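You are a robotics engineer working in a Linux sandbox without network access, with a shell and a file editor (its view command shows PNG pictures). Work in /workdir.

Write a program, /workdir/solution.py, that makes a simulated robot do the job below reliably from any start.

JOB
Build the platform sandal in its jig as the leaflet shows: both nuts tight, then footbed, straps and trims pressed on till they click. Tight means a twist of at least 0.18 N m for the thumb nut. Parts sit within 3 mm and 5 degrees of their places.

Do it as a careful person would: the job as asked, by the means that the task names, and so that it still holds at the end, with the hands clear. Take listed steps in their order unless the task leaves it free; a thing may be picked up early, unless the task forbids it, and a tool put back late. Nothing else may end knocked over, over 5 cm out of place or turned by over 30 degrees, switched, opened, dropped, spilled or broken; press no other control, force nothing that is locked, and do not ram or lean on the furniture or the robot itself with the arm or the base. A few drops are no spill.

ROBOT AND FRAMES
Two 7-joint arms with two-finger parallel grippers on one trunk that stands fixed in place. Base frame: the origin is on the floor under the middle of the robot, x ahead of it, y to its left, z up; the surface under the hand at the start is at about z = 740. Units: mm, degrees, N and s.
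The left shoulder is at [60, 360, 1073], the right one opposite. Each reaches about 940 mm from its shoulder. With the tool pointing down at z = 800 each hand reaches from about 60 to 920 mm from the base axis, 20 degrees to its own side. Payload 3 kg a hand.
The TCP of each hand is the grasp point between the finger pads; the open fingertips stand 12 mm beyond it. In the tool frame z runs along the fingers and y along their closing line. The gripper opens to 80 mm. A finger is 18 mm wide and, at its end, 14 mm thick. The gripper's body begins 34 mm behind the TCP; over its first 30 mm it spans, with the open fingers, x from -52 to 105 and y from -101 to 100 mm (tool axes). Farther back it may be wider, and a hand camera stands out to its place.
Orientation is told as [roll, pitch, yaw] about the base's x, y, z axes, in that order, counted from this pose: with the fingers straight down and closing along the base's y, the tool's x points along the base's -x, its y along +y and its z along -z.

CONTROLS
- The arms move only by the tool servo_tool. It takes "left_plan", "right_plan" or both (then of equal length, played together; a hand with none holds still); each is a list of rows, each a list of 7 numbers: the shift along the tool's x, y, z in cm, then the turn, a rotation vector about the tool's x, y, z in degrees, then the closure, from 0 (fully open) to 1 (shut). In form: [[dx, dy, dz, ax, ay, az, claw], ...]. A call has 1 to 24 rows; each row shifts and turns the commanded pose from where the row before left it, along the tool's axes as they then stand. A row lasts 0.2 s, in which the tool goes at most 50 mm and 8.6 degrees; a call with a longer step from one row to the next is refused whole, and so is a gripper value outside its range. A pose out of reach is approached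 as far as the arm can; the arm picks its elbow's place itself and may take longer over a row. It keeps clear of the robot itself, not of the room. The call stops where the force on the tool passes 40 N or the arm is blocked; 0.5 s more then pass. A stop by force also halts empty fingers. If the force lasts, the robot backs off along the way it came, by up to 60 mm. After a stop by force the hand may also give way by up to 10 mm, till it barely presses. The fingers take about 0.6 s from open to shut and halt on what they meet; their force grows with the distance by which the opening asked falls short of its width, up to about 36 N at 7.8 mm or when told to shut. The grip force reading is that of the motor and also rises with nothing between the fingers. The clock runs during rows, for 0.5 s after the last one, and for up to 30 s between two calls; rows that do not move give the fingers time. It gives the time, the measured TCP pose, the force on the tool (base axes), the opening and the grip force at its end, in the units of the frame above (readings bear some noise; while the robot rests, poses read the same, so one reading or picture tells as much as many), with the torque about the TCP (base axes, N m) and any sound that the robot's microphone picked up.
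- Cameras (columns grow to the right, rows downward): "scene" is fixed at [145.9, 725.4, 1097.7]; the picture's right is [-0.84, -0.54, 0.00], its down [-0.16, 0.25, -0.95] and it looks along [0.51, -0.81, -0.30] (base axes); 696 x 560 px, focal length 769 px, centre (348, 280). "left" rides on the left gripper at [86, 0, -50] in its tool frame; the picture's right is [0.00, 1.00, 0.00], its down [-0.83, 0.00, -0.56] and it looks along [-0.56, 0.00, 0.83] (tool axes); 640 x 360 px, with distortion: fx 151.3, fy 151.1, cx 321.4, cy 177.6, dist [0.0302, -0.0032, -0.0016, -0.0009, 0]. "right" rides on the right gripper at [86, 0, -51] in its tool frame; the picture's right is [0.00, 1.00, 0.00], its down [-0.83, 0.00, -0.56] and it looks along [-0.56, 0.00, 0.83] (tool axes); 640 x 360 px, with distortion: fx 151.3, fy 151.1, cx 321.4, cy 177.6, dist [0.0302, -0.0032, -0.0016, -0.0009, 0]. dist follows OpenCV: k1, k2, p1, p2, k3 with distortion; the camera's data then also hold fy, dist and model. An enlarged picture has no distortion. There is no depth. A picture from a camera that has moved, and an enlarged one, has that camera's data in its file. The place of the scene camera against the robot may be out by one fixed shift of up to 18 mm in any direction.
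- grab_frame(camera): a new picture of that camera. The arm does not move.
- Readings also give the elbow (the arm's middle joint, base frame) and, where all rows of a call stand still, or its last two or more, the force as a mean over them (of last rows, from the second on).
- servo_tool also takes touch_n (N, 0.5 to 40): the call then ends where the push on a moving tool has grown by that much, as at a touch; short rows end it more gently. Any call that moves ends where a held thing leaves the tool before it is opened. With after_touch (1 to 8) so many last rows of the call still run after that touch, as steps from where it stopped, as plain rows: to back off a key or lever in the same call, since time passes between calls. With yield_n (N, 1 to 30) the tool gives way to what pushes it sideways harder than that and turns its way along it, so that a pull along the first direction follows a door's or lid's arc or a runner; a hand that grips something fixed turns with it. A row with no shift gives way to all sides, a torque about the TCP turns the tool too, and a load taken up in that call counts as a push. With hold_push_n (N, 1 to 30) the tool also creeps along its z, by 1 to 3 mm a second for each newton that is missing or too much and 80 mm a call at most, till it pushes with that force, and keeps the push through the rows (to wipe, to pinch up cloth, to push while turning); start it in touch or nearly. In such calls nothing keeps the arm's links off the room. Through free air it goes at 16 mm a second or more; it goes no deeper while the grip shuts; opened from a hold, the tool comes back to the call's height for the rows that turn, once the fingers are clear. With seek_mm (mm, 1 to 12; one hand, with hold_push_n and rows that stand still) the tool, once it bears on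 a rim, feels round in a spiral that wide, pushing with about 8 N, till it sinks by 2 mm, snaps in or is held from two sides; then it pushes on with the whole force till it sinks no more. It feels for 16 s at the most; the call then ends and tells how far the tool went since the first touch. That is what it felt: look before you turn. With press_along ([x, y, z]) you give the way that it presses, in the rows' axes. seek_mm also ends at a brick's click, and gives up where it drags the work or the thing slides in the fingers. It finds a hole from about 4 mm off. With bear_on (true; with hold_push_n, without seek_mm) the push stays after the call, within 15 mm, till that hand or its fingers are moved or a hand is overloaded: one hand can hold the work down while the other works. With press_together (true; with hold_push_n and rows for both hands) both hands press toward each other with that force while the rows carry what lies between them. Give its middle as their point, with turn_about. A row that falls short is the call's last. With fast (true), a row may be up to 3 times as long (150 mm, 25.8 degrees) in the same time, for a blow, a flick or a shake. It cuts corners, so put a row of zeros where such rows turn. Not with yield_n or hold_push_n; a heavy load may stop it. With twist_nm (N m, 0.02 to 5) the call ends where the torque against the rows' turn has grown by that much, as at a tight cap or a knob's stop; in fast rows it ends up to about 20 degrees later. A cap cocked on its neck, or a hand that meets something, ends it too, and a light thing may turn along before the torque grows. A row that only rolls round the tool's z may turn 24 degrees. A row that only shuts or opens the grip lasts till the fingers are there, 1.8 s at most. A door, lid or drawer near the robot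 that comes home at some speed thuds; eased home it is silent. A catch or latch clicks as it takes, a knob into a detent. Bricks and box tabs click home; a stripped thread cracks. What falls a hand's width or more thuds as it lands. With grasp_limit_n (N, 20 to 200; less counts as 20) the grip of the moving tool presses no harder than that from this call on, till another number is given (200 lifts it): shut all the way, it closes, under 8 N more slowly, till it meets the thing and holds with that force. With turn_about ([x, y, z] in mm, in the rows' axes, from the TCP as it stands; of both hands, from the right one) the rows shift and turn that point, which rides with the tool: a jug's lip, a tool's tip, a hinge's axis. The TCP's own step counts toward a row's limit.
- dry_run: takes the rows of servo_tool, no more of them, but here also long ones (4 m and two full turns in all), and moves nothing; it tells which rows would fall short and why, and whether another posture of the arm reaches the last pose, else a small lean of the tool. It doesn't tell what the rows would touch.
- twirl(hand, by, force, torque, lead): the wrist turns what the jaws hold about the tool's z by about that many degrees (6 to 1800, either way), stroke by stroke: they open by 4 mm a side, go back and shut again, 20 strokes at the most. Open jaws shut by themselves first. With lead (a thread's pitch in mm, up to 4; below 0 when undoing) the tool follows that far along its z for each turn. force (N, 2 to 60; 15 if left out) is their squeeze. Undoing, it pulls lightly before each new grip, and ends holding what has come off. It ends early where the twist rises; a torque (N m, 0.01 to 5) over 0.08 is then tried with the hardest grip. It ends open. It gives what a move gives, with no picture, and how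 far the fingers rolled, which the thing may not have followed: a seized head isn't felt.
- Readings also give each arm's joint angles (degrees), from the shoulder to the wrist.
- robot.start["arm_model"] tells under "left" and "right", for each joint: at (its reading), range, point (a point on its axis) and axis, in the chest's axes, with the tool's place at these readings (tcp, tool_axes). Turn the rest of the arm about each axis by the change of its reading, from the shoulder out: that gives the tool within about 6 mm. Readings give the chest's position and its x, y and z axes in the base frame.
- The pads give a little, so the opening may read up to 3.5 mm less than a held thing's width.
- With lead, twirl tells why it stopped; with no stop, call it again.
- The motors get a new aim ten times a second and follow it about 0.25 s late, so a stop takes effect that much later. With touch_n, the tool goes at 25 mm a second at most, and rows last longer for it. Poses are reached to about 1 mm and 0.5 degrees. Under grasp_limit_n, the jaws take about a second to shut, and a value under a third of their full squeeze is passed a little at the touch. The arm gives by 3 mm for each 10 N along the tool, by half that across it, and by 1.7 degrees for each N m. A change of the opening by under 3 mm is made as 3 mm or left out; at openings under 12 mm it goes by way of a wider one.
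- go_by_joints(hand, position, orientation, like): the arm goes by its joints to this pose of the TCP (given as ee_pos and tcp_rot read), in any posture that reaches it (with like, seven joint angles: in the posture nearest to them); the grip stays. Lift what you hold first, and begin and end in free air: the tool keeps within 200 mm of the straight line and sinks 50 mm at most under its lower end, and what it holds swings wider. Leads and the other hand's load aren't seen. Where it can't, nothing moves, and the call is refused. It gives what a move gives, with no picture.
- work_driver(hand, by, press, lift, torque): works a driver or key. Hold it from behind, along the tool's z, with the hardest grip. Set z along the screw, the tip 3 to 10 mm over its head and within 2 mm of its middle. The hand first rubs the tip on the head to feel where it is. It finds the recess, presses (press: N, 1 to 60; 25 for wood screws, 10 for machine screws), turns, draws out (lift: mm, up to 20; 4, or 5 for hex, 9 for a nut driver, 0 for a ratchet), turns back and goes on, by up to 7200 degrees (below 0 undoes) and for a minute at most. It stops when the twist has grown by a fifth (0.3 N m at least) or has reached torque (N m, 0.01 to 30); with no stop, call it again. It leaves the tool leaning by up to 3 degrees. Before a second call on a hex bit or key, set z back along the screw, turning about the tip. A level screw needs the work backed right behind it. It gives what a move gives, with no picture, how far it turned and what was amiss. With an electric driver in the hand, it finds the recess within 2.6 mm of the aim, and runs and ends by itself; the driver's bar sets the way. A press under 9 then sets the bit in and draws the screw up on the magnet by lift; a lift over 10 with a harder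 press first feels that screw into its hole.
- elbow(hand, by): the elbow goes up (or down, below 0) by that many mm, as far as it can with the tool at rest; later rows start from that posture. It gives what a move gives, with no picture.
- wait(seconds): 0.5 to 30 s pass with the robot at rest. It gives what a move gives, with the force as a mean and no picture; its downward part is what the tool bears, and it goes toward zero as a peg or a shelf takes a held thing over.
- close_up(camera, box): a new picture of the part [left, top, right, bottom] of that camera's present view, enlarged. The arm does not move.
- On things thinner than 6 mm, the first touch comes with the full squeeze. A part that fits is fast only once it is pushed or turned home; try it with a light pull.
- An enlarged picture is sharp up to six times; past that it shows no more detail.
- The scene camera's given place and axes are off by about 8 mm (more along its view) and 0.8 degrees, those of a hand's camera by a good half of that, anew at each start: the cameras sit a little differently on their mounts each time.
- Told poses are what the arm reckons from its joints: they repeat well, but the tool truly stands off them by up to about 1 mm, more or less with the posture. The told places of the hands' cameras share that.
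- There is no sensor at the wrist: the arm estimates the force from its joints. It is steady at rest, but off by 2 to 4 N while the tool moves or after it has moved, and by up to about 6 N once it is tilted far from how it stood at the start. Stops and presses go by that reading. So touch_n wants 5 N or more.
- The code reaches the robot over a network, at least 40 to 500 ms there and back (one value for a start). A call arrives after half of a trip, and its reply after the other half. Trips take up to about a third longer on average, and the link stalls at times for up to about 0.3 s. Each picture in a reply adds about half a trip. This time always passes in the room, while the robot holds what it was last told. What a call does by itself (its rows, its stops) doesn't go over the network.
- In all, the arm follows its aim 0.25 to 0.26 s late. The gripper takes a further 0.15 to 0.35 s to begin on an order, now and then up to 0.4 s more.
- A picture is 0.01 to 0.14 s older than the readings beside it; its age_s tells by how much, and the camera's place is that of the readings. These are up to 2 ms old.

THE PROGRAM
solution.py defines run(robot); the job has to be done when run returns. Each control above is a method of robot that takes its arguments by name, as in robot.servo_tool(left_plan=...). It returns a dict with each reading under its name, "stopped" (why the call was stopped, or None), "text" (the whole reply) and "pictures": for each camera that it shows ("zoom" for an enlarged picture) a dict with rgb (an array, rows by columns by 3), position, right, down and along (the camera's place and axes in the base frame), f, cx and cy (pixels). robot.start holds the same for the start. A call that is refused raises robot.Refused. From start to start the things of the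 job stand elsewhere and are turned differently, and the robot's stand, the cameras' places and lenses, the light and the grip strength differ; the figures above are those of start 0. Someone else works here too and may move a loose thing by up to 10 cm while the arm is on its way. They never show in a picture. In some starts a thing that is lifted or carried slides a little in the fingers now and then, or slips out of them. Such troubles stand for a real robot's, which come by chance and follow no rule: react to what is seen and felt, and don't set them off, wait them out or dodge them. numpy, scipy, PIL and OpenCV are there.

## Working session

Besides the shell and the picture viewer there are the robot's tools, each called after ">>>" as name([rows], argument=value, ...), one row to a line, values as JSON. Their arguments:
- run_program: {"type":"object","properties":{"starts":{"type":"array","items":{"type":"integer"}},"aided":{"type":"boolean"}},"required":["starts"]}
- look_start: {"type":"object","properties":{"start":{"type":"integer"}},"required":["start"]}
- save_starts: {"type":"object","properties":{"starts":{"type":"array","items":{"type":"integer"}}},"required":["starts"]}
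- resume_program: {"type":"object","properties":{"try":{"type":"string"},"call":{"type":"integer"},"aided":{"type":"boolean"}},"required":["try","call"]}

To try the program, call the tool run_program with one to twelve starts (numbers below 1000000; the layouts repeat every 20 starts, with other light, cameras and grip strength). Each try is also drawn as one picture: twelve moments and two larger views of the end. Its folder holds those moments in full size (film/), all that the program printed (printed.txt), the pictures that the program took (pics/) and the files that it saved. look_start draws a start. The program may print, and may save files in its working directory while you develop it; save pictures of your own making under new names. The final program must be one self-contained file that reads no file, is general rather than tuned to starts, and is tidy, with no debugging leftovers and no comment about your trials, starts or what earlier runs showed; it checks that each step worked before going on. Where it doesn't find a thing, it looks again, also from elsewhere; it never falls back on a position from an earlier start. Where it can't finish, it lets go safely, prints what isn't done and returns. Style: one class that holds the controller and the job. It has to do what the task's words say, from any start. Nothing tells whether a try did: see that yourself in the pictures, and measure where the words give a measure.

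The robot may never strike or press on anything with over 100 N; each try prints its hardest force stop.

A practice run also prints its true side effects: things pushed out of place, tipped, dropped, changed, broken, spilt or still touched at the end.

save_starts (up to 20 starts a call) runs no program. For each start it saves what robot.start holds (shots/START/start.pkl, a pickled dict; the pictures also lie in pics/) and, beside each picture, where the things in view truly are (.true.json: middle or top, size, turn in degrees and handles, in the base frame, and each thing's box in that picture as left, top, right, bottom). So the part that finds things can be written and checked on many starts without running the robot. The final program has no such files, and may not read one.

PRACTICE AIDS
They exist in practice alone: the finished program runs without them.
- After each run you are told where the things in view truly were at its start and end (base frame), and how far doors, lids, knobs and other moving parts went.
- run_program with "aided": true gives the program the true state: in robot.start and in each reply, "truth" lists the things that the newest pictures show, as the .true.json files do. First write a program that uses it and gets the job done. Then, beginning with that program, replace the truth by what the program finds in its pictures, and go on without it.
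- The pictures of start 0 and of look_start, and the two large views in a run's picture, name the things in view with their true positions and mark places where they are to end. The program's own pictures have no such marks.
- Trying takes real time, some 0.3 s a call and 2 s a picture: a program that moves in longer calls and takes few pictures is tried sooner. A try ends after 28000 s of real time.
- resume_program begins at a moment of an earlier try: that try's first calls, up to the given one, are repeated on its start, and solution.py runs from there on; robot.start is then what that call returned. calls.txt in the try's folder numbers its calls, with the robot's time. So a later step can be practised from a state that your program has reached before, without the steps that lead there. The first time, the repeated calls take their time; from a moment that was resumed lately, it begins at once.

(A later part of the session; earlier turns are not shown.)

```bash
cd /workdir; cat src/e_scan.py; cat dev/wrap.py; cat /tmp/b.py; cat /tmp/a.py; cat dev/fake.py dev/all20.sh dev/res.py dev/sub.py
```

```text
    # ---- Finding parts ----

    def overhead(self, views, spots, height):
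        """The views as from above, at a height over the spots: log colours, not a number where unseen."""
        pictures = []
        for view in views:
            pixels = self.project(view, spots + height * UP)
            colours = np.log(self.sample(self.blurred(view, 0.8), pixels) + 12) - view.grey
            pictures.append(np.where(self.sample(view.free, pixels)[..., None] > 0, colours, np.nan))
        return np.array(pictures, np.float32)

    @staticmethod
    def scan(maps, spots, marks, layers, yaws):
        """Slides and turns a template's marks over the maps; gives the best scores with their poses."""
        cell = spots[1, 0, 0] - spots[0, 0, 0]
        pad = int(np.linalg.norm(marks, axis=1).max() / cell) + 2
        rows, columns = maps.shape[1:]
        maps = np.pad(maps.astype(np.float32), ((0, 0), (pad, pad), (pad, pad)))
        best, best_yaw = np.zeros((2, rows, columns))
        for yaw in yaws:
            score = np.zeros((rows, columns), np.float32)
            offsets = np.round(marks @ turn([0, 0, yaw])[:2, :2].T / cell).astype(int) + pad
            for layer, (i, j) in zip(layers(yaw), offsets):
                score += maps[layer, i:i + rows, j:j + columns]
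            best_yaw[score > best] = yaw
            best = np.maximum(best, score)
        return best / len(marks), best_yaw

    @staticmethod
    def peaks(score, yaws, spots, count):
        width = int(20 / (spots[1, 0, 0] - spots[0, 0, 0]))
        tops = np.argwhere((score == ndimage.maximum_filter(score, width)) & (score > 0.25))
        tops = sorted(map(tuple, tops), key=lambda top: -score[top])[:count]
        return [(score[top], frame(spots[top], [0, 0, yaws[top]])) for top in tops]

    def flat_guesses(self, views, kind, spots, count):
        """Likely poses of a flat part, by the edges along its outline and the colour in its middle."""
        model, cell = self.shapes[kind], spots[1, 0, 0] - spots[0, 0, 0]
        pictures = self.overhead(views, spots, model.face)
        slopes = [(np.roll(pictures, -1, axis) - np.roll(pictures, 1, axis)) for axis in (1, 2)]
        along = [np.linalg.norm(np.cos(a) * slopes[0] + np.sin(a) * slopes[1], axis=-1)
                 for a in np.radians(np.arange(0, 180, 22.5))]
        maps = []
        for k in range(8):
            edge = np.maximum(along[k] - along[k - 4], 0)
            edge = np.nansum(edge / (edge + 0.15), axis=0) / np.maximum(np.isfinite(edge).sum(axis=0), 1)
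            maps.append((edge + ndimage.maximum_filter(edge, 3)) / 2)
        line = spaced(np.vstack([model.outline, model.outline[:1]]), max(model.size / 16, 2))
        marks, across = (line[1:] + line[:-1]) / 2, heading(np.diff(line, axis=0).T) + 90
        score, yaws = self.scan(np.array(maps), spots, marks, lambda yaw: np.round((across + yaw) / 22.5).astype(int) % 8,
                                np.arange(0, model.period, min(15, 150 * cell / model.size)))
        colour = np.ma.median(np.ma.masked_invalid(pictures), axis=0).filled(0)
        colour = cv2.GaussianBlur(colour, (0, 0), model.size / 6 / cell)
        return self.peaks(score * likeness(kind, colour), yaws, spots, count)

    def strap_guesses(self, views, kind, spots, count):
        """Likely poses of a strap, by what is red in all views at each of several heights."""
        model, step = self.shapes[kind], 8.0
        red = np.array([np.fmin.reduce(self.overhead(views, spots, z) @ RED) for z in np.arange(4, 90, step)])
        red = np.clip((np.nan_to_num(red) - 0.3) / 0.3, 0, 1)
        maps = np.concatenate([(red + ndimage.maximum_filter(red, (1, 3, 3))) / 2, 1 - red])
        line, normal = model.line[::3], model.normal[::3]
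        band = np.vstack([line + (w, 0, 0) for w in (-8, 0, 8)])
        beside = np.vstack([line + 9 * normal, line - 9 * normal, line[[0, -1]] - 15 * UP])
        guesses = []
        for tilt, period in STRAP_RESTS:
            rest = self.resting(kind, turn(tilt))
            marks = placed(rest, np.vstack([band, beside]))
            layers = np.clip(marks[:, 2] // step, 0, len(red) - 1).astype(int)
            layers[len(band):] += len(red)
            score, yaws = self.scan(maps, spots, marks[:, :2], lambda _: layers, np.arange(0, period, 8))
            guesses += [(top, pose @ rest) for top, pose in self.peaks(score, yaws, spots, count) if top > 0.5]
        return guesses

    def guesses(self, views, kind, x, y, count, level=None):
        """The best guesses at poses of such a part in the ranges x and y, on the ground or at the given level."""
        small = kind not in SOLES and kind not in STRAPS
        border = np.array([-1, 1]) * (np.abs(self.shapes[kind].box - self.shapes[kind].middle).max() + 15)
        spots = grid(x + border, y + border, 1.25 if small else 2.5)
        spots = at_height(spots, level or self.ground(spots, 0 if small else 35))
        found = (self.strap_guesses if kind in STRAPS else self.flat_guesses)(views, kind, spots, count)
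        middle, half = np.mean([x, y], axis=1), np.ptp([x, y], axis=1) / 2 + 15
        return [pose for _, pose in sorted(found, key=lambda guess: -guess[0])
                if all(abs(placed(pose, self.shapes[kind].middle)[:2] - middle) < half)]

    def resting(self, kind, rotation):
        """The pose in which a part, so turned, rests on the origin."""
        model = self.shapes[kind]
        return frame(-np.r_[(rotation @ model.middle)[:2], (model.cloud @ rotation[2]).min()], rotation)

    def middle(self, part):
        return placed(part.pose, self.shapes[part.kind].middle)

    def settle(self, views, kind, guess):
        """A loose part as the views show it near the guess: at rest, unless it clearly leans on something."""
        found = []
        for spread, reaches, doubt in (((4, 4, 0.4, 0.1, 0.1, 8), NEAR, 0), ((6, 6, 0.4, 0.1, 0.1, 10), FAR, 0.03),
                                       ((4, 4, 4, 20, 20, 10), FAR, 0.12)):
            pose, quality = self.fit(views, kind, guess, spread, reaches=reaches)
            found.append(SimpleNamespace(kind=kind, pose=pose, quality=quality - doubt))
        return max(found, key=lambda part: part.quality)

    def in_sight(self, view, points):
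        return self.sample(view.free, self.project(view, points)).mean()

    def sightings(self, hand, views, kinds, x, y):
        """Scans the views for parts of these kinds, and checks each small guess in a closer picture."""
        found, doubts = [], [[] for _ in views]
        for kind in dict.fromkeys(kinds):
            for guess in self.guesses(views, kind, x, y, kinds.count(kind) + 2):
                if kind in SOLES or kind in STRAPS:
                    found.append(self.settle(views, kind, guess))
                else:
                    cloud = self.cloud(kind, guess)
                    ranks = [apart(view.tool, guess)[0] - 500 * self.in_sight(view, cloud) for view in views]
                    doubts[np.argmin(ranks)].append((kind, guess))
        for view, guesses in reversed(list(zip(views, doubts))):
            closer = []
            for kind, guess in guesses:
                cloud = self.cloud(kind, guess)
                close = next((close for close in closer if self.in_sight(close, cloud) == 1), None)
                if close is None:
                    if not closer:
                        self.travel(hand, view.tool)
                    close = self.shoot(hand, cloud, margin=35)
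                    closer.append(close)
                found.append(self.settle([close], kind, guess))
        return found

    def look_round(self, hand, kinds):
        """Looks the hand's half of the board over; gives all that might be a part of these kinds."""
        outward = np.sign(self.board[1, 0]) * SIDES[hand]
        views = []
        for x, y in SURVEY_SPOTS[self.surveys % len(SURVEY_SPOTS)]:
            point = placed(self.board, (outward * x, y, 0))
            try:
                self.look_from(hand, point, 330, [(-178 * SIDES[hand], lean) for lean in (22, 30, 10, 38, 0, -10, 46)])
            except Trouble:
                continue
            views.append(self.shoot(hand, point + corners([(-190, -250, 0), (200, 250, 0)]), margin=0))
            self.blank(views[-1], self.sandal_solids())
        ends = placed(self.board, [(-40 * outward, BOARD_Y[0] - 220, 0), (520 * outward, BOARD_Y[1] + 50, 0)])
        return self.sightings(hand, views, kinds, *np.sort(ends, axis=0).T[:2]) if views else []

    def look_over_sandal(self, hand, kinds):
        """Gives all that might be a part of these kinds that has dropped onto the sandal or leans against it."""
        top = max([OUTSOLE] + [step.z + self.shapes[step.kind].face for step in STEPS[:self.done] if step.kind in SOLES])
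        point, views, found = placed(self.sandal, (0, 0, top)), [], []
        for sway in (12, -12):
            self.look_from(hand, point, 290, [(-178 * SIDES[hand], lean, sway) for lean in (22, 30, 10, 38, 0)])
            views.append(self.shoot(hand, self.cloud("outsole", raised(self.sandal, top)), margin=75))
        x, y = point[:2, None] + [(-90, 90), (-170, 170)]
        for kind in dict.fromkeys(kinds):
            for height in (20, 45, STUD_TOP) if kind in SOLES else (top,):
                for guess in self.guesses(views[-1:], kind, x, y, 3, self.level() + height):
                    found.append(self.settle(views, kind, guess))
        fitted = [SimpleNamespace(kind=step.kind, pose=self.seat(step)) for step in STEPS[:self.done]]
        return [part for part in found if not any(self.same_spot(part, other) for other in fitted)]

    def survey(self):
        """Finds the parts that are still to be fitted; while one is in doubt, looks again from elsewhere."""
        found = []
        for _ in SURVEY_SPOTS:
            for hand in SIDES:
                found += self.look_round(hand, [step.kind for step in STEPS[self.done:]])
            self.surveys += 1
            if doubtful := self.choose(found):
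                found += self.look_over_sandal(list(SIDES)[self.surveys % 2], doubtful)
            if not self.choose(found):
                return

    def choose(self, found):
        """Takes the likeliest of the sightings for the loose parts; gives the kinds that are missing or in doubt."""
        missing, self.parts = [step.kind for step in STEPS[self.done:]], []
        for part in sorted(found, key=self.certainty, reverse=True):
            if (part.kind in missing and self.certainty(part) > 0
                    and not any(self.same_spot(part, other) for other in self.parts)):
                self.parts.append(part)
                missing.remove(part.kind)
        return missing + [part.kind for part in self.parts if self.certainty(part) < 0.1]

    @staticmethod
    def certainty(part):
        """By how much a sighting fits better than a mistaken one can."""
        return part.quality - (0.52 if part.kind in STRAPS or part.kind in SOLES else 0.45)

    def same_spot(self, a, b):
        """Whether two sightings claim the same piece of the picture."""
        if (a.kind in SOLES) != (b.kind in SOLES) or (a.kind in STRAPS) != (b.kind in STRAPS):
            return False
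        ours, theirs = (self.cloud(part.kind, part.pose)[::3] for part in (a, b))
        nearest = np.linalg.norm(ours[:, None] - theirs, axis=2).min(axis=1)
        return np.mean(nearest < 6) > 0.35

    def inspect(self, hand, part, doubt=20.0):
        """Brings a loose part's pose up to date from a close picture; it may be so many mm off."""
        view = self.shoot(hand, self.cloud(part.kind, part.pose), margin=doubt + 2)
        x, y = self.middle(part)[:2, None] + (-doubt, doubt)
        guesses = self.guesses([view], part.kind, x, y, 1)
        kept, *others = (self.settle([view], part.kind, guess) for guess in [part.pose, *guesses])
        seen = max([kept, *(other for other in others if other.quality > kept.quality + 0.07)], key=lambda p: p.quality)
        if self.certainty(seen) < 0:
            raise Trouble(f"the {part.kind} is not where it was")
        part.pose = seen.pose


# ======== development wrapper (not part of the final program) ========
import sys, pickle, time, base64, zlib, traceback
np.set_printoptions(precision=1, suppress=True, linewidth=200)
class Dev(SandalBuilder):
    def __init__(s, robot):
        s.log = []; s.ncalls = 0; s.t0 = time.time(); s.truth = None; s.tag = ''
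        if robot.start['clock'] < 1: super().__init__(robot)
    def call(s, control, **k):
        r = super().call(control, **k); s.ncalls += 1
        if 'truth' in r: s.truth = r['truth']
        if r.get('heard') or (r.get('stopped') and 'as much as was asked' not in r['stopped'] and 'sank' not in r['stopped'] and control != 'twirl'): s.note('   !', control, r.get('heard') or '', (r.get('stopped') or '')[:150])
        s.log.append(dict(n=s.ncalls, control=control, args=k, reply={a: b for a, b in r.items() if a not in ('pictures', 'truth', 'text')}, text=r.get('text') if control != 'close_up' and (r.get('stopped') or control != 'servo_tool') else None, aim={h: s.aim[h].copy() for h in SIDES}))
        return r
    def shoot(s, hand, points, *a, **k):
        v = super().shoot(hand, points, *a, **k)
        tag = '/'.join(f.name for f in traceback.extract_stack()[:-1] if f.name not in ('run', '<module>', 'main'))[-60:]
        s.log.append(dict(n=s.ncalls, view=dict(hand=hand, tool=v.tool, f=v.f, centre=v.centre, png=cv2.imencode('.png', v.rgb)[1], free=cv2.imencode('.png', v.free)[1]), lens=s.lens[hand].copy(), tag=s.tag or tag, truth=s.truth, gap=s.gap(hand)))
        v.n = s.ncalls
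        return v
    def fit(s, views, kind, guess, *a, **k):
        pose, q = super().fit(views, kind, guess, *a, **k)
        s.log.append(dict(n=s.ncalls, fit=kind, views=[v.n for v in views], guess=guess, pose=pose, q=q))
        return pose, q
    def snapshot(s):
        d = {k: v for k, v in s.__dict__.items() if k not in ('robot', 'state', 'shapes', 'log', 't0', 'grips', 'truth')}
        s.log.append(dict(n=s.ncalls, snapshot=pickle.dumps(d)))
    def dump(s):
        pickle.dump(s.log, open('log.pkl', 'wb')); print('calls', s.ncalls, 'clock', s.state['clock'], 'real', round(time.time() - s.t0), 'cpu', round(time.process_time()))
    def restore(s, robot, blob):
        s.__dict__.update(pickle.loads(zlib.decompress(base64.b64decode(blob))))
        s.robot = robot; s.state = robot.start; s.shapes = kit_shapes()
        s.grips = {kind: (strap_grips if kind in STRAPS else flat_grips)(kind, model) for kind, model in s.shapes.items()}
    def note(s, *a):
        s.log.append(dict(n=s.ncalls, note=' '.join(map(str, a)), clock=s.state['clock']))
        open('notes.txt', 'a').write(f"{s.ncalls} t{s.state['clock']:.0f} " + ' '.join(map(str, a)) + '\n')
    def carry_out(s, step):
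        s.snapshot(); super().carry_out(step)
    def survey(s, *a, **k):
        s.snapshot(); super().survey(*a, **k); s.note('survey', [(p.kind[:3], *np.round(s.middle(p)).astype(int).tolist(), round(p.quality, 2)) for p in s.parts])
    def attempt(s, step, again):
        s.snapshot(); s.note('STEP', s.done, step.kind, 'AGAIN' if again else '')
        try: super().attempt(step, again)
        except Exception as e:
            s.note('TROUBLE', [f.name for f in traceback.extract_tb(sys.exc_info()[2])][-4:], repr(e)); raise
    def take(s, part, plan):
        T = part.pose @ plan.grip.pose
        s.note('take', part.kind, plan.hand, 'w', plan.grip.width, s.spelled(plan.hand, T).round(), f'cost {plan.cost:.1f}'); super().take(part, plan)
    def check_load(s, hand):
        old = s.load[hand].pose
        try: super().check_load(hand)
        finally:
            d = s.load[hand].pose @ inverse(old); s.note('  load', f"q{[e['q'] for e in s.log if 'fit' in e][-1]:.2f}", d[:3, 3], rotvec(d), 'gap', s.gap(hand))
    def inspect(s, hand, part, **kw):
        old = part.pose; k = len(s.log)
        try: return super().inspect(hand, part, **kw)
        finally: s.note('  inspect', [round(e['q'], 2) for e in s.log[k:] if 'fit' in e], part.pose[:3, 3] - old[:3, 3], rotvec(part.pose @ inverse(old)))
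    def sight(s, hand, kind, pose, *a, **k):
        p, q = super().sight(hand, kind, pose, *a, **k); s.note('  sight', kind, f'q{q:.2f}', p[:3, 3] - pose[:3, 3], rotvec(p @ inverse(pose))); return p, q
    def feel(s, hand, goal, force, *a, **k):
        r = super().feel(hand, goal, force, *a, **k); s.note('  feel', force, r, s.pose(hand)[:3, 3] - goal[:3, 3], s.state[hand + '_ft_force'], s.state.get('heard')); return r
    def set_down(s, hand, seat):
        s.note('set_down', s.spelled(hand, seat).round()); super().set_down(hand, seat)
    def press_on(s, *a):
        s.note('PRESS_ON'); return super().press_on(*a)
    def drag(s, part, plan):
        s.note('drag', part.kind, plan.hand, 'way', (plan.seat - part.pose)[:3, 3], 'slant', round(slant(part.pose)), round(slant(s.aim[plan.hand]))); super().drag(part, plan)
from off import *
import pickle,random
cases=pickle.load(open('/tmp/button.pkl','rb'));random.seed(1);random.shuffle(cases)
log=pickle.load(open(rundir('026_start52')+'/log.pkl','rb'));b=builder(log)
def lathe(profile,cue,crease=None):
    profile=np.array(profile,float);slopes=unit(np.diff(profile,axis=0));out=[]
    for k,((r,z),below,above) in enumerate(zip(profile[1:],slopes,slopes[1:])):
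        rim=prism(ring(r,48),z,z,cue,1.4,top=ANY if k==crease else None)
        out.append(rim|{key:rim['two']*up-UP*o for key,(o,up) in (('one',above),('two',below))})
    return out
def model(h0,top,kind,low=0.0,crease=None,R=11):
    if kind=='ell': a=np.radians([0,22,45,68,90]);prof=np.c_[R*np.cos(a),h0+(top-h0)*np.sin(a)]
    else: r=np.array([1,.8,.55,.3,0]);prof=np.c_[R*r,top-(top-h0)*r**2]
    wall=prism(ring(R),low,h0,YELLOW,1.4);keep=wall['point'][:,2]<h0-.01
    return flat_shape([{k:v[keep] for k,v in wall.items()},*lathe([(R,0),*prof],YELLOW,crease)],ring(11),10.5,15,top=14)
def ev(m,N=40):
    b.shapes['button']=m;res={}
    for tag in ('held','inspect','survey'):
        Q=[];E=[];S=[]
        for _,_,v,g,t in [c for c in cases if c[1]==tag][:N]:
            b.lens[v.hand]=v.lens
            if tag=='held':
                g=frame(placed(g,(0,0,7))-7*UP,[0,0,heading(g[:3,0])])
                p,q=b.fit([v],'button',g,(3,1,3,2,6,2),about=v.tool)
            else:
                g=frame([*g[:2,3],t['centre'][2]-7],[0,0,0])
                p,q=b.fit([v],'button',g,(4,4,.4,.1,.1,8));p2,q2=b.fit([v],'button',p,(4,4,4,20,20,10));S.append(q2-q)
            Q.append(q);E.append(placed(p,(0,0,7))-t['centre'])
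            if tag=='held': S.append(slant(p))
        res[tag]=f"{tag} q {np.mean(Q):.2f} {np.percentile(Q,10):.2f} e {np.sqrt(np.mean(np.square(E)[:,:2])):.2f} z {np.mean(E,0)[2]:.1f} s {np.mean(S):.2f}"
    return ' | '.join(res.values())
from off import *
import pickle,random
cases=pickle.load(open('/tmp/button.pkl','rb'));random.seed(1);random.shuffle(cases)
log=pickle.load(open(rundir('026_start52')+'/log.pkl','rb'));b=builder(log)
def lathe(profile,cue,crease=None):
    profile=np.array(profile,float);slopes=unit(np.diff(profile,axis=0));out=[]
    for k,((r,z),below,above) in enumerate(zip(profile[1:],slopes,slopes[1:])):
        rim=prism(ring(r,48),z,z,cue,1.4,top=ANY if k==crease else None)
        out.append(rim|{key:rim['two']*up-UP*o for key,(o,up) in (('one',above),('two',below))})
    return out
def model(h0,top,kind,low=0.0,crease=None,R=11):
    if kind=='ell': a=np.radians([0,22,45,68,90]);prof=np.c_[R*np.cos(a),h0+(top-h0)*np.sin(a)]
    else: r=np.array([1,.8,.55,.3,0]);prof=np.c_[R*r,top-(top-h0)*r**2]
    wall=prism(ring(R),low,h0,YELLOW,1.4);keep=wall['point'][:,2]<h0-.01
    return flat_shape([{k:v[keep] for k,v in wall.items()},*lathe([(R,0),*prof],YELLOW,crease)],ring(11),10.5,15,top=14)
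def ev(m,N=40):
    b.shapes['button']=m;res={}
    for tag in ('held','inspect','survey'):
        Q=[];E=[];S=[]
        for _,_,v,g,t in [c for c in cases if c[1]==tag][:N]:
            b.lens[v.hand]=v.lens
            if tag=='held':
                g=frame(placed(g,(0,0,7))-7*UP,[0,0,heading(g[:3,0])])
                p,q=b.fit([v],'button',g,(3,1,3,2,6,2),about=v.tool)
            else:
                g=frame([*g[:2,3],t['centre'][2]-7],[0,0,0])
                p,q=b.fit([v],'button',g,(4,4,.4,.1,.1,8));p2,q2=b.fit([v],'button',p,(4,4,4,20,20,10));S.append(q2-q)
            Q.append(q);E.append(placed(p,(0,0,7))-t['centre'])
            if tag=='held': S.append(slant(p))
        res[tag]=f"{tag} q {np.mean(Q):.2f} {np.percentile(Q,10):.2f} e {np.sqrt(np.mean(np.square(E)[:,:2])):.2f} z {np.mean(E,0)[2]:.1f} s {np.mean(S):.2f}"
    return ' | '.join(res.values())
def model3(variant):
    prof=[(11,10),(8.3,12.4),(0,14)]
    wall=prism(ring(11),0,10,YELLOW,1.4);keep=wall['point'][:,2]<9.99
    P=[{k:v[keep] for k,v in wall.items()},*lathe([(11,0),*prof],YELLOW,0 if variant in ('any','yel') else None)]
    if variant=='yel': P[1]['cue']=P[1]['cue']*0+YELLOW
    if variant=='two': P.append(lathe([(11,0),*prof],YELLOW,0)[0])
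    return flat_shape(P,ring(11),10.5,15,top=14)
def full(m):
    b.shapes['button']=m;out=[]
    S=[];Q=[];alt=0
    for _,_,v,g,t in [c for c in cases if c[1]=='held']:
        b.lens[v.hand]=v.lens
        g=frame(placed(g,(0,0,7))-7*UP,[0,0,heading(g[:3,0])]);lp=inverse(v.tool)@g
        def tried(x=0,z=0,pitch=0): return b.fit([v],'button',v.tool@frame((x,0,z),(0,pitch,0))@lp,(3,1,3,2,6,2),about=v.tool)
        p,q=tried()
        if q<0.76:
            p2,q2=max(itertools.starmap(tried,itertools.product((-6,0,6),(0,6),(-12,0,12))),key=lambda o:o[1])
            if q2>q+0.05: p,q=p2,q2;alt+=1
        S.append(slant(p));Q.append(q)
    out.append(f'held q {np.mean(Q):.2f} alt {alt} slant {np.sort(S)[-6:]}')
    for tag in ('inspect','survey'):
        Q=[];E=[];S=[]
        for _,_,v,g,t in [c for c in cases if c[1]==tag][:150]:
            b.lens[v.hand]=v.lens
            p=b.settle([v],'button',frame([*g[:2,3],t['centre'][2]-7]))
            Q.append(p.quality);E.append(np.linalg.norm((placed(p.pose,(0,0,7))-t['centre'])[:2]));S.append(slant(p.pose))
        out.append(f'{tag} q {np.mean(Q):.2f} {np.percentile(Q,5):.2f} e {np.percentile(E,[50,95])} lean {np.mean(np.array(S)>1):.2f}')
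    return ' | '.join(out)
print('old',full(kit_shapes()['button']))
for k in ('none','any','yel','two'): print(k,full(model3(k)),flush=True)
"""A kinematic stand-in for the robot, to try the planner and the job's flow without pictures."""
from off import *
from lay import things
class Fake(SandalBuilder):
    def __init__(s,i,seed=0,o=None):
        st=pickle.load(open(f'/workdir/shots/{i}/start.pkl','rb'))
        super().__init__(SimpleNamespace(start=st,Refused=KeyError));s.T=things(i);s.out=[];s.rng=np.random.default_rng(seed)
        c=[t for t in s.T if 'outsole' in t['name']][0]['centre'];s.d=np.zeros(2) if o is None else np.subtract(o,c[:2])
        s.J=frame([*(c[:2]+s.d),750],[0,0,-90]);s.w=80
    def pose(s,h): return s.aim[h] if hasattr(s,'aim') else super().pose(h)
    def gap(s,h): return s.w
    def play(s,h,poses,**k):
        s.rows(h,poses);s.aim[h]=poses[-1];s.clicked|='hold_push_n' in k
        m=max(s.strain(h,p) for p in poses)
        if m>1.05:
            import traceback
            w=max(poses,key=lambda p:s.strain(h,p))
            s.out.append(f'!strain{m:.2f}'+str([f.name for f in traceback.extract_stack()[-5:-2]])+str(s.spelled(h,w).round())+str(s.spelled(h,poses[-1]).round()))
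    def can_follow(s,h,g): return True
    def find_outsole(s): return s.J
    def calibrate(s,h,o): return o
    def survey(s):
        s.parts=[]
        for t in s.T:
            n=t['name'];c=np.array(t['centre'],float);c[:2]+=s.d
            k=next((k for k in('toe strap','instep strap','nut','daisy','button','footbed','layer') if k in n),None)
            if not k: continue
            if k=='layer': k='yellow layer' if abs(abs(c[1]-s.J[1,3])-180)<30 else 'blue layer'
            R=turn([0,0,t['yaw']])
            if k in STRAPS and t['tilt']>45: R=turn([0,0,t['yaw']+s.rng.choice([0,90,180,270])])@turn([0,90,0])
            p=frame([c[0],c[1],750 if k!='button' or c[2]>750 else 740])@s.resting(k,R)
            if k in STRAPS:
                over=s.cloud(k,p)[:,0].max()-(s.J[0,3]+250)
                if over>0:p=frame([-over,0,0])@p
            s.parts.append(SimpleNamespace(kind=k,pose=p))
        if s.surveys: raise SystemError
        s.surveys=1
    def inspect(s,h,p,**k): pass
    def check_load(s,h): pass
    def sight(s,h,k,p,*a): return p,1

    def screw_down(s,*a): pass
    def note(s,*a): pass
    def take(s,part,plan):
        s.w=plan.grip.width;s.out.append(f"{plan.hand[0]}:{part.kind[:3]}"+('' if plan.grip.width>20 else 'W')+(f'/{slant(part.pose@plan.grip.pose):.0f}' if slant(part.pose@plan.grip.pose)>1 else '')+(f'({plan.cost:.0f})' if plan.cost>9 else ''));super().take(part,plan)
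    def set_down(s,*a): s.out.append('>');super().set_down(*a)
    def drag(s,part,plan): s.out.append(f'drag:{part.kind[:3]}/{slant(s.aim[plan.hand]):.0f}{(plan.seat-part.pose)[:2,3].round()}');super().drag(part,plan)
if __name__=='__main__':
    import builtins;P=print
    for a in sys.argv[1:]:
        i,*o=map(int,a.split(','))
        f=Fake(i,o=o or None);t=time.time()
        builtins.print=lambda *x:None if 'built' in str(x[0]) else f.out.append('['+str(x[0])+']')
        try:f.build()
        except SystemError: pass
        finally:builtins.print=P
        print(a,f'{time.time()-t:.0f}s',' '.join(f.out))
(python fake.py 0 1 2 3 4 5 6 7 8 9 > /tmp/f1 2>&1 & python fake.py 10 11 12 13 14 15 16 17 18 19 >/tmp/f2 2>&1; wait; cat /tmp/f1 /tmp/f2 | cut -c1-400)
"""res.py RUN CALL [code]: builds a solution.py that goes on from the snapshot at that call."""
import sys,pickle,zlib,base64,glob,os
run,n=sys.argv[1],int(sys.argv[2]);code=sys.argv[3] if len(sys.argv)>3 else 'b.build()'
d=sorted(glob.glob(f'/workdir/runs/*{run}'))[-1]
log=pickle.load(open(d+'/log.pkl','rb'))
snap=[e for e in log if 'snapshot' in e and e['n']<=n][-1]['snapshot'];print('snapshot at',pickle.loads(snap)['ncalls'])
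code=code.replace('\n','\n        ')
open('/tmp/exp.py','w').write(f'''

def run(robot):
    b = Dev(robot); b.restore(robot, {base64.b64encode(zlib.compress(snap))!r})
    b.ncalls = {n}
    try:
        {code}
    finally:
        b.dump()
''')
os.system('bash /workdir/dev/build.sh /tmp/exp.py')
def sub(p,a,b):
    p='/workdir/'+p;s=open(p).read(); assert s.count(a)==1,(p,s.count(a),a); open(p,'w').write(s.replace(a,b))
def between(p,a,b,new):
    p='/workdir/'+p;s=open(p).read(); assert s.count(a)==1,(p,s.count(a),a);i=s.index(a);j=s.index(b,i+1) if b else len(s); open(p,'w').write(s[:i]+new+s[j:])
```

```bash
cd /workdir; cp -r src /tmp/src_backup_1012; ls runs | tail -30; cat runs/026_start*/notes.txt | grep '  !' | sed 's/^[0-9]* t[0-9]* *//' | sed 's/[0-9.]\+/N/g' | sort | uniq -c | sort -rn | head -30; grep -n -B6 -A22 'limit' runs/026_start53/notes.txt | head -120
```

```text
023_start39
024_start22
024_start25
024_start28
024_start29
024_start31
024_start33
024_start34
024_start37
025_start22
025_start25
025_start28
025_start29
025_start31
025_start33
025_start34
025_start37
026_start40
026_start41
026_start44
026_start46
026_start49
026_start50
026_start52
026_start53
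026_start54
026_start55
026_start57
026_start59
027_start53
     51 ! servo_tool snap 
     22 ! servo_tool  stopped in row N (left hand): the force on the tool passed its limit at N N (the readings are from after the stop); the commanded pose is now the mea
      4 ! servo_tool snap stopped in row N (right hand): the force on the tool changed by as much as was asked; the commanded pose now lies on the row's line, as far along as t
      3 ! servo_tool snap stopped in row N (left hand): the force on the tool changed by as much as was asked; the commanded pose now lies on the row's line, as far along as th
      3 ! servo_tool  stopped in row N (right hand): the force on the tool passed its limit at N N (the readings are from after the stop); the commanded pose is now the m
      2 ! servo_tool thud stopped in row N (left hand): the held thing left the tool; the commanded pose is now the measured one
      2 ! servo_tool  stopped in row N (right hand): the force on the tool passed its limit at N N (the readings are from after the stop); the commanded pose is now the me
      2 ! servo_tool  stopped in row N (left hand): the held thing left the tool; the commanded pose is now the measured one
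      1 ! servo_tool  stopped in row N (right hand): the held thing left the tool; the commanded pose is now the measured one
81-255 t437   feel 10 False [ 0.4  0.  -0.3] [0.1, 0.1, 2.1] None
82-255 t437 take blue layer left w 57 [ 732.  344.  764.    0.    0. -170.] cost 3.2
83-258 t440   load q0.85 [-0.3  0.2 -0.5] [-0.2 -0.   0.1] gap 55.6
84-260 t444   load q0.87 [ 0.3  0.1 -0. ] [ 0.2 -0.   0. ] gap 55.6
85-262 t448   feel 6 False [-0.2  0.5  1.4] [0.1, 0.0, 4.5] None
86-262 t448    hop 0 [0. 0. 0.] [  0.5  -0.1 -11.4] 11.4 False
87:263 t449    ! servo_tool  stopped in row 4 (left hand): the force on the tool passed its limit at 40 N (the readings are from after the stop); the commanded pose is now the mea
88-263 t449   feel 14 True [-0.6  0.2 11.3] [-0.9, 1.0, 3.2] None
89-266 t451   load q0.86 [ 0.  -0.  -0.3] [ 0.  -0.1  0. ] gap 55.6
90:268 t455    ! servo_tool  stopped in row 5 (left hand): the force on the tool passed its limit at 40 N (the readings are from after the stop); the commanded pose is now the mea
91-268 t455   feel 6 True [-0.1 -0.5  4.8] [-0.3, 0.2, 0.0] None
92-268 t455    hop 1 [ 0.4 -0.5  0. ] [  0.   -0.6 -14.8] 14.8 False
93:269 t456    ! servo_tool  stopped in row 5 (left hand): the force on the tool passed its limit at 40 N (the readings are from after the stop); the commanded pose is now the mea
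94-269 t456   feel 14 True [-0.1  0.5  8.3] [1.4, -0.3, 0.6] None
95-272 t459   load q0.86 [ 0. -0. -0.] [-0.1 -0.2 -0.1] gap 55.6
96:274 t462    ! servo_tool  stopped in row 4 (left hand): the force on the tool passed its limit at 40 N (the readings are from after the stop); the commanded pose is now the mea
97-274 t462   feel 6 True [-0.6  0.4  5.5] [-0.7, 0.5, 1.7] None
98-274 t462    hop 2 [-0.9  0.1 -0. ] [ -0.4  -0.5 -15.5] 15.5 False
99:275 t463    ! servo_tool  stopped in row 3 (left hand): the force on the tool passed its limit at 40 N (the readings are from after the stop); the commanded pose is now the mea
100-275 t463   feel 14 True [-0.6  0.4 15.6] [0.5, -1.0, -0.1] None
101-278 t465   load q0.87 [ 0.1 -0.  -0. ] [ 0.  -0.2 -0. ] gap 55.6
102-280 t469   feel 6 False [ 0.3 -0.1  2.7] [-7.6, 5.5, 16.5] None
103-280 t469    hop 3 [0.9 0.7 0. ] [  0.9   1.  -12.7] 12.7 False
104:281 t470    ! servo_tool  stopped in row 4 (left hand): the force on the tool passed its limit at 40 N (the readings are from after the stop); the commanded pose is now the mea
105-281 t470   feel 14 True [-0.7 -0.1 11.9] [-0.2, -0.8, 0.4] None
106-284 t472   load q0.86 [-0.1  0.1  0.1] [ 0.2 -0.3  0. ] gap 55.6
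107:286 t476    ! servo_tool  stopped in row 5 (left hand): the force on the tool passed its limit at 40 N (the readings are from after the stop); the commanded pose is now the mea
108-286 t476   feel 6 True [-0.2 -0.1  2.7] [1.0, 0.7, -0.3] None
109-286 t476    hop 4 [-0.2 -1.3 -0. ] [ -0.1  -1.4 -12.7] 12.7 False
110:287 t477    ! servo_tool  stopped in row 3 (left hand): the force on the tool passed its limit at 40 N (the readings are from after the stop); the commanded pose is now the mea
111-287 t477   feel 14 True [-0.2 -0.7 14.8] [1.0, -0.9, -0.4] None
112-290 t479   load q0.88 [ 0.1 -0.  -0. ] [ 0.1 -0.1 -0. ] gap 55.6
113-292 t483   feel 6 True [ 0.6 -0.3 10.5] [-6.3, 4.4, 15.0] None
114-292 t483    hop 5 [-0.8  1.2 -0. ] [ -0.8   1.9 -20.5] 20.5 False
115-295 t485   load q0.86 [-0.  0.  0.] [ 0.1 -0.1  0.1] gap 55.6
116-297 t489   feel 6 False [-0.3  0.3  0.9] [0.3, -0.1, -0.7] None
117-297 t489    hop 6 [ 1.5 -0.4  0. ] [  2.1  -0.7 -10.8] 10.9 False
118:298 t491    ! servo_tool  stopped in row 5 (left hand): the force on the tool passed its limit at 40 N (the readings are from after the stop); the commanded pose is now the mea
119-298 t491   feel 14 True [-0.5  0.6  4.1] [0.7, 0.6, -0.2] None
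120-303 t496   sight blue layer q0.41 [-6.   0.2  0.7] [-0.1  0.1 -0.4]
121-306 t498   sight blue layer q0.52 [-0.7 -1.   0.2] [ 0.4 -0.1 -1.8]
122-306 t498 STEP 5 nut 
123-310 t511   inspect [0.9, 0.9, 0.91, 0.84, 0.87, 0.91] [ 1.5 -2.   0.1] [0.  0.  2.2]
124-312 t513   inspect [0.88, 0.88, 0.89, 0.83, 0.83, 0.85] [-0.8  0.8  0.1] [0.  0.  0.4]
125-313 t516   feel 10 False [0.  0.3 0.5] [-0.7, -0.2, 0.5] None
126-313 t516 take nut right w 26.0 [ 675. -139.  764.    0.    0.  169.] cost 5.6
127-316 t518   load q0.94 [ 0.5  0.6 -0.4] [-0.2  0.5  0. ] gap 24.3
128-318 t523   sight blue layer q0.43 [-0.4 -0.6  0.1] [-0.  -0.   0.2]
129-320 t525   load q0.87 [ 0.3  0.  -0.1] [ 0.1 -0.3  0. ] gap 24.3
130-322 t528   feel 6 True [ 0.  -0.4 21.7] [-0.5, -0.1, -1.3] None
131-322 t528    hop 0 [0. 0. 0.] [  0.1  -0.5 -20.7] 20.7 False
132-325 t531   feel 6 True [ 0.3  0.5 22.1] [1.0, 0.1, -0.8] None
133-325 t531    hop 1 [ 0.2  0.6 -0. ] [ -0.4   0.8 -21.1] 21.1 False
134-328 t534   feel 6 True [-0.4  1.1 21.2] [-1.4, -0.2, -1.1] None
135-328 t534    hop 2 [ 0.4 -0.8  0. ] [  0.2   0.3 -20.2] 20.2 False
136-331 t538   feel 6 True [-0.2 -1.4 20.8] [-1.4, 0.4, -0.9] None
137-331 t538    hop 3 [-1.   0.4  0. ] [ -0.2  -0.7 -19.8] 19.8 False
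138-331 t538 TROUBLE ['attempt', 'carry_out', 'carry_out', 'lower'] Trouble('the nut would not go onto its seat')
139-331 t538 STEP 5 nut AGAIN
140-333 t540 set_down [ 675. -139.  764.    0.    0.  169.]
```

```bash
cd /workdir; cat > /tmp/a.py <<'EOF'
import glob,re,numpy as np
rows=[]
for f in sorted(glob.glob('runs/02[0-6]_start*/notes.txt')):
    L=open(f).read().split('\n');step=None
    for i,l in enumerate(L):
        m=re.search(r'STEP (\d+)',l)
        if m: step=int(m.group(1))
        m=re.search(r'feel 14 (\w+) \[(.*?)\] \[(.*?)\]',l)
        if m and step is not None and step<5:
            d=[float(x) for x in m.group(2).split()];F=[float(x) for x in m.group(3).split(',')]
            lim='limit' in L[i-1]
            j=i-1
            while 'feel 6' not in L[j]: j-=1
            F0=[float(x) for x in re.search(r'\] \[(.*?)\]',L[j]).group(1).split(',')]
            rows.append((f[5:16],step,m.group(1),lim,d[2]-2,np.linalg.norm(F),np.linalg.norm(F0),F,F0))
ok=[r for r in rows if not r[3] and r[4]<2.5]
print(len(rows),len(ok))
print('final F',np.percentile([r[5] for r in ok],[5,50,90,99,100]),'first F',np.percentile([r[6] for r in ok],[5,50,90,99,100]),'h',np.percentile([r[4] for r in ok],[0,5,50,95,100]))
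for r in ok:
    if r[5]>8 or r[6]>6: print(r)
print('misses')
for r in rows:
    if r not in ok: print(r[:4],round(r[4],1),r[7],r[8])
EOF
python /tmp/a.py | cut -c1-200
```

```text
152 114
final F [ 2.4452712   5.49317666  8.79171437 10.78587573 19.37549999] first F [ 0.6135836   1.57949266  3.03406495 18.76330998 25.28418478] h [-2.5  -0.67  0.1   0.6   1.  ]
('024_start22', 0, 'False', False, -0.8, np.float64(8.401785524517988), np.float64(1.676305461424021), [-3.7, 1.9, 7.3], [-1.4, 0.6, 0.7])
('024_start34', 0, 'False', False, 0.7000000000000002, np.float64(8.826097665446492), np.float64(0.6164414002968976), [-3.5, 1.8, 7.9], [-0.3, -0.2, 0.5])
('025_start22', 0, 'False', False, -0.8999999999999999, np.float64(8.872992730753248), np.float64(2.3430749027719964), [-3.6, -0.4, 8.1], [-1.8, 0.9, 1.2])
('025_start29', 0, 'False', False, 0.3999999999999999, np.float64(9.762171889492624), np.float64(0.9848857801796105), [-4.0, -1.9, 8.7], [-0.9, 0.0, 0.4])
('025_start29', 3, 'False', False, -0.10000000000000009, np.float64(8.976636341080106), np.float64(3.303028912982749), [-0.4, 1.1, 8.9], [2.1, -2.5, 0.5])
('025_start31', 0, 'False', False, 0.7999999999999998, np.float64(10.536602868097479), np.float64(1.47648230602334), [-5.4, -3.1, 8.5], [-0.4, -0.9, 1.1])
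('025_start31', 4, 'False', False, -1.3, np.float64(10.82312339391915), np.float64(1.5132745950421556), [-2.7, 2.8, 10.1], [0.0, -1.5, -0.2])
('025_start33', 0, 'False', False, -0.19999999999999996, np.float64(9.137286249209883), np.float64(2.934280150224242), [-2.8, 1.3, 8.6], [-1.9, -0.4, 2.2])
('025_start37', 0, 'False', False, 0.10000000000000009, np.float64(8.234682750416072), np.float64(2.23606797749979), [-3.6, 0.3, 7.4], [0.6, 0.8, 2.0])
('026_start40', 0, 'False', False, 0.20000000000000018, np.float64(8.228608630868283), np.float64(0.6082762530298219), [-4.1, -0.7, 7.1], [0.1, 0.0, -0.6])
('026_start41', 0, 'False', False, 0.20000000000000018, np.float64(9.615092303249096), np.float64(1.624807680927192), [-5.4, 2.0, 7.7], [-0.8, 1.4, 0.2])
('026_start44', 0, 'False', False, -0.19999999999999996, np.float64(9.506839643120104), np.float64(1.8788294228055935), [-3.7, 1.0, 8.7], [0.0, 1.7, 0.8])
('026_start49', 0, 'False', False, 0.5, np.float64(10.128178513434683), np.float64(1.8165902124584952), [-4.8, 2.7, 8.5], [-1.6, 0.5, 0.7])
('026_start50', 2, 'False', False, 0.6000000000000001, np.float64(8.016233529532432), np.float64(1.5394804318340654), [-1.9, 3.2, 7.1], [-0.5, 1.4, 0.4])
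('026_start50', 4, 'False', False, -1.2, np.float64(19.37549999354855), np.float64(25.284184780213895), [-7.1, 6.0, 17.0], [-9.8, 7.1, 22.2])
('026_start50', 4, 'False', False, 0.2999999999999998, np.float64(10.125709851659783), np.float64(1.91049731745428), [-3.6, 2.6, 9.1], [-1.2, 0.5, 1.4])
('026_start54', 3, 'False', False, 0.2999999999999998, np.float64(8.711486669908874), np.float64(0.5916079783099616), [-4.2, -0.7, 7.6], [-0.5, 0.3, 0.1])
('026_start54', 4, 'False', False, -0.30000000000000004, np.float64(5.489990892524323), np.float64(20.871272122225804), [-1.7, -1.8, 4.9], [-9.6, 4.8, 17.9])
misses
('024_start31', 0, 'True', True) 51.7 [-0.8, -0.7, 0.4] [-9.5, -3.5, 17.3]
('024_start31', 0, 'True', True) 60.9 [1.4, -0.3, 0.4] [0.3, -0.4, -0.4]
('024_start31', 0, 'True', True) 57.2 [-0.3, 0.0, 0.1] [0.4, -0.4, 0.0]
('024_start31', 0, 'True', True) 60.8 [-2.3, -0.4, 4.1] [-8.0, -3.0, 16.7]
('024_start31', 0, 'True', True) 55.1 [-0.2, 0.3, 0.9] [-0.5, -0.5, -0.6]
('024_start31', 0, 'True', True) 60.9 [0.6, -0.5, 0.6] [0.6, -1.2, 0.4]
('024_start31', 0, 'True', True) 61.2 [-0.9, -0.8, 1.0] [0.3, -1.0, 0.5]
('024_start31', 0, 'True', True) 60.2 [-2.7, -1.7, 3.5] [0.2, -1.0, 1.1]
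('024_start31', 0, 'True', True) 61.6 [-1.0, -0.4, -0.4] [-0.3, -1.2, 0.5]
('024_start31', 0, 'True', True) 46.7 [-0.4, -0.4, -0.8] [-1.7, -2.6, 1.6]
('024_start31', 0, 'True', True) 51.5 [-1.4, -0.9, 3.5] [-0.7, -1.4, -0.1]
('024_start33', 0, 'True', False) 12.0 [-2.1, -0.1, 1.0] [-2.4, -1.1, 2.2]
('024_start37', 2, 'True', False) 32.7 [0.2, 1.6, 1.7] [0.2, 1.2, 0.7]
('025_start25', 1, 'True', False) 44.6 [-0.3, -1.8, -0.9] [0.4, -1.5, -1.1]
('025_start25', 2, 'True', False) 31.5 [0.7, 0.6, -1.2] [1.4, -0.2, 1.7]
('025_start25', 3, 'True', False) 20.1 [0.2, -0.5, -0.5] [-0.5, -0.8, -0.8]
('025_start28', 1, 'True', False) 43.9 [2.2, -0.2, -0.7] [1.7, 0.6, -0.3]
('025_start28', 2, 'True', False) 32.3 [-1.2, 0.1, -1.9] [-1.0, -0.5, -1.3]
('025_start37', 2, 'True', False) 32.9 [1.1, 1.1, 0.6] [0.8, 0.6, -0.4]
('026_start40', 2, 'True', False) 29.2 [-0.5, -1.2, 0.4] [-0.5, -1.0, 0.6]
('026_start40', 2, 'True', False) 29.5 [0.5, -0.6, 0.2] [-0.6, -1.3, 0.4]
('026_start49', 1, 'True', False) 44.9 [-0.4, 0.4, 1.8] [0.6, 0.8, 0.4]
('026_start49', 4, 'True', True) 9.4 [-1.1, -1.0, -0.2] [-5.9, 4.5, 13.4]
('026_start49', 4, 'True', True) 12.0 [-0.3, 0.1, 0.7] [-1.7, -0.1, 0.5]
('026_start49', 4, 'True', True) 1.3 [-1.1, -1.3, -1.1] [-0.8, 0.9, 2.8]
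('026_start50', 4, 'True', True) 4.1 [-0.1, 2.0, 2.2] [-5.9, 4.2, 11.4]
('026_start50', 4, 'True', True) 11.9 [0.4, 1.2, 0.4] [-10.2, 7.4, 18.5]
('026_start53', 3, 'True', False) 19.5 [-0.3, -0.8, 0.6] [0.3, -0.1, 0.3]
('026_start53', 4, 'True', True) 9.3 [-0.9, 1.0, 3.2] [0.1, 0.0, 4.5]
('026_start53', 4, 'True', True) 6.3 [1.4, -0.3, 0.6] [-0.3, 0.2, 0.0]
('026_start53', 4, 'True', True) 13.6 [0.5, -1.0, -0.1] [-0.7, 0.5, 1.7]
('026_start53', 4, 'True', True) 9.9 [-0.2, -0.8, 0.4] [-7.6, 5.5, 16.5]
('026_start53', 4, 'True', True) 12.8 [1.0, -0.9, -0.4] [1.0, 0.7, -0.3]
('026_start53', 4, 'True', True) 2.1 [0.7, 0.6, -0.2] [0.3, -0.1, -0.7]
('026_start54', 1, 'True', False) 44.4 [-0.2, 0.4, 0.2] [-0.2, 0.7, 0.3]
('026_start54', 4, 'True', True) 8.7 [0.5, -1.8, 0.8] [-8.4, 4.4, 15.3]
('026_start54', 4, 'True', True) 10.5 [-0.6, -0.9, -1.5] [0.5, -1.9, 0.7]
('026_start54', 4, 'True', True) 6.4 [0.7, -1.8, 0.0] [1.1, -1.0, 0.0]
```

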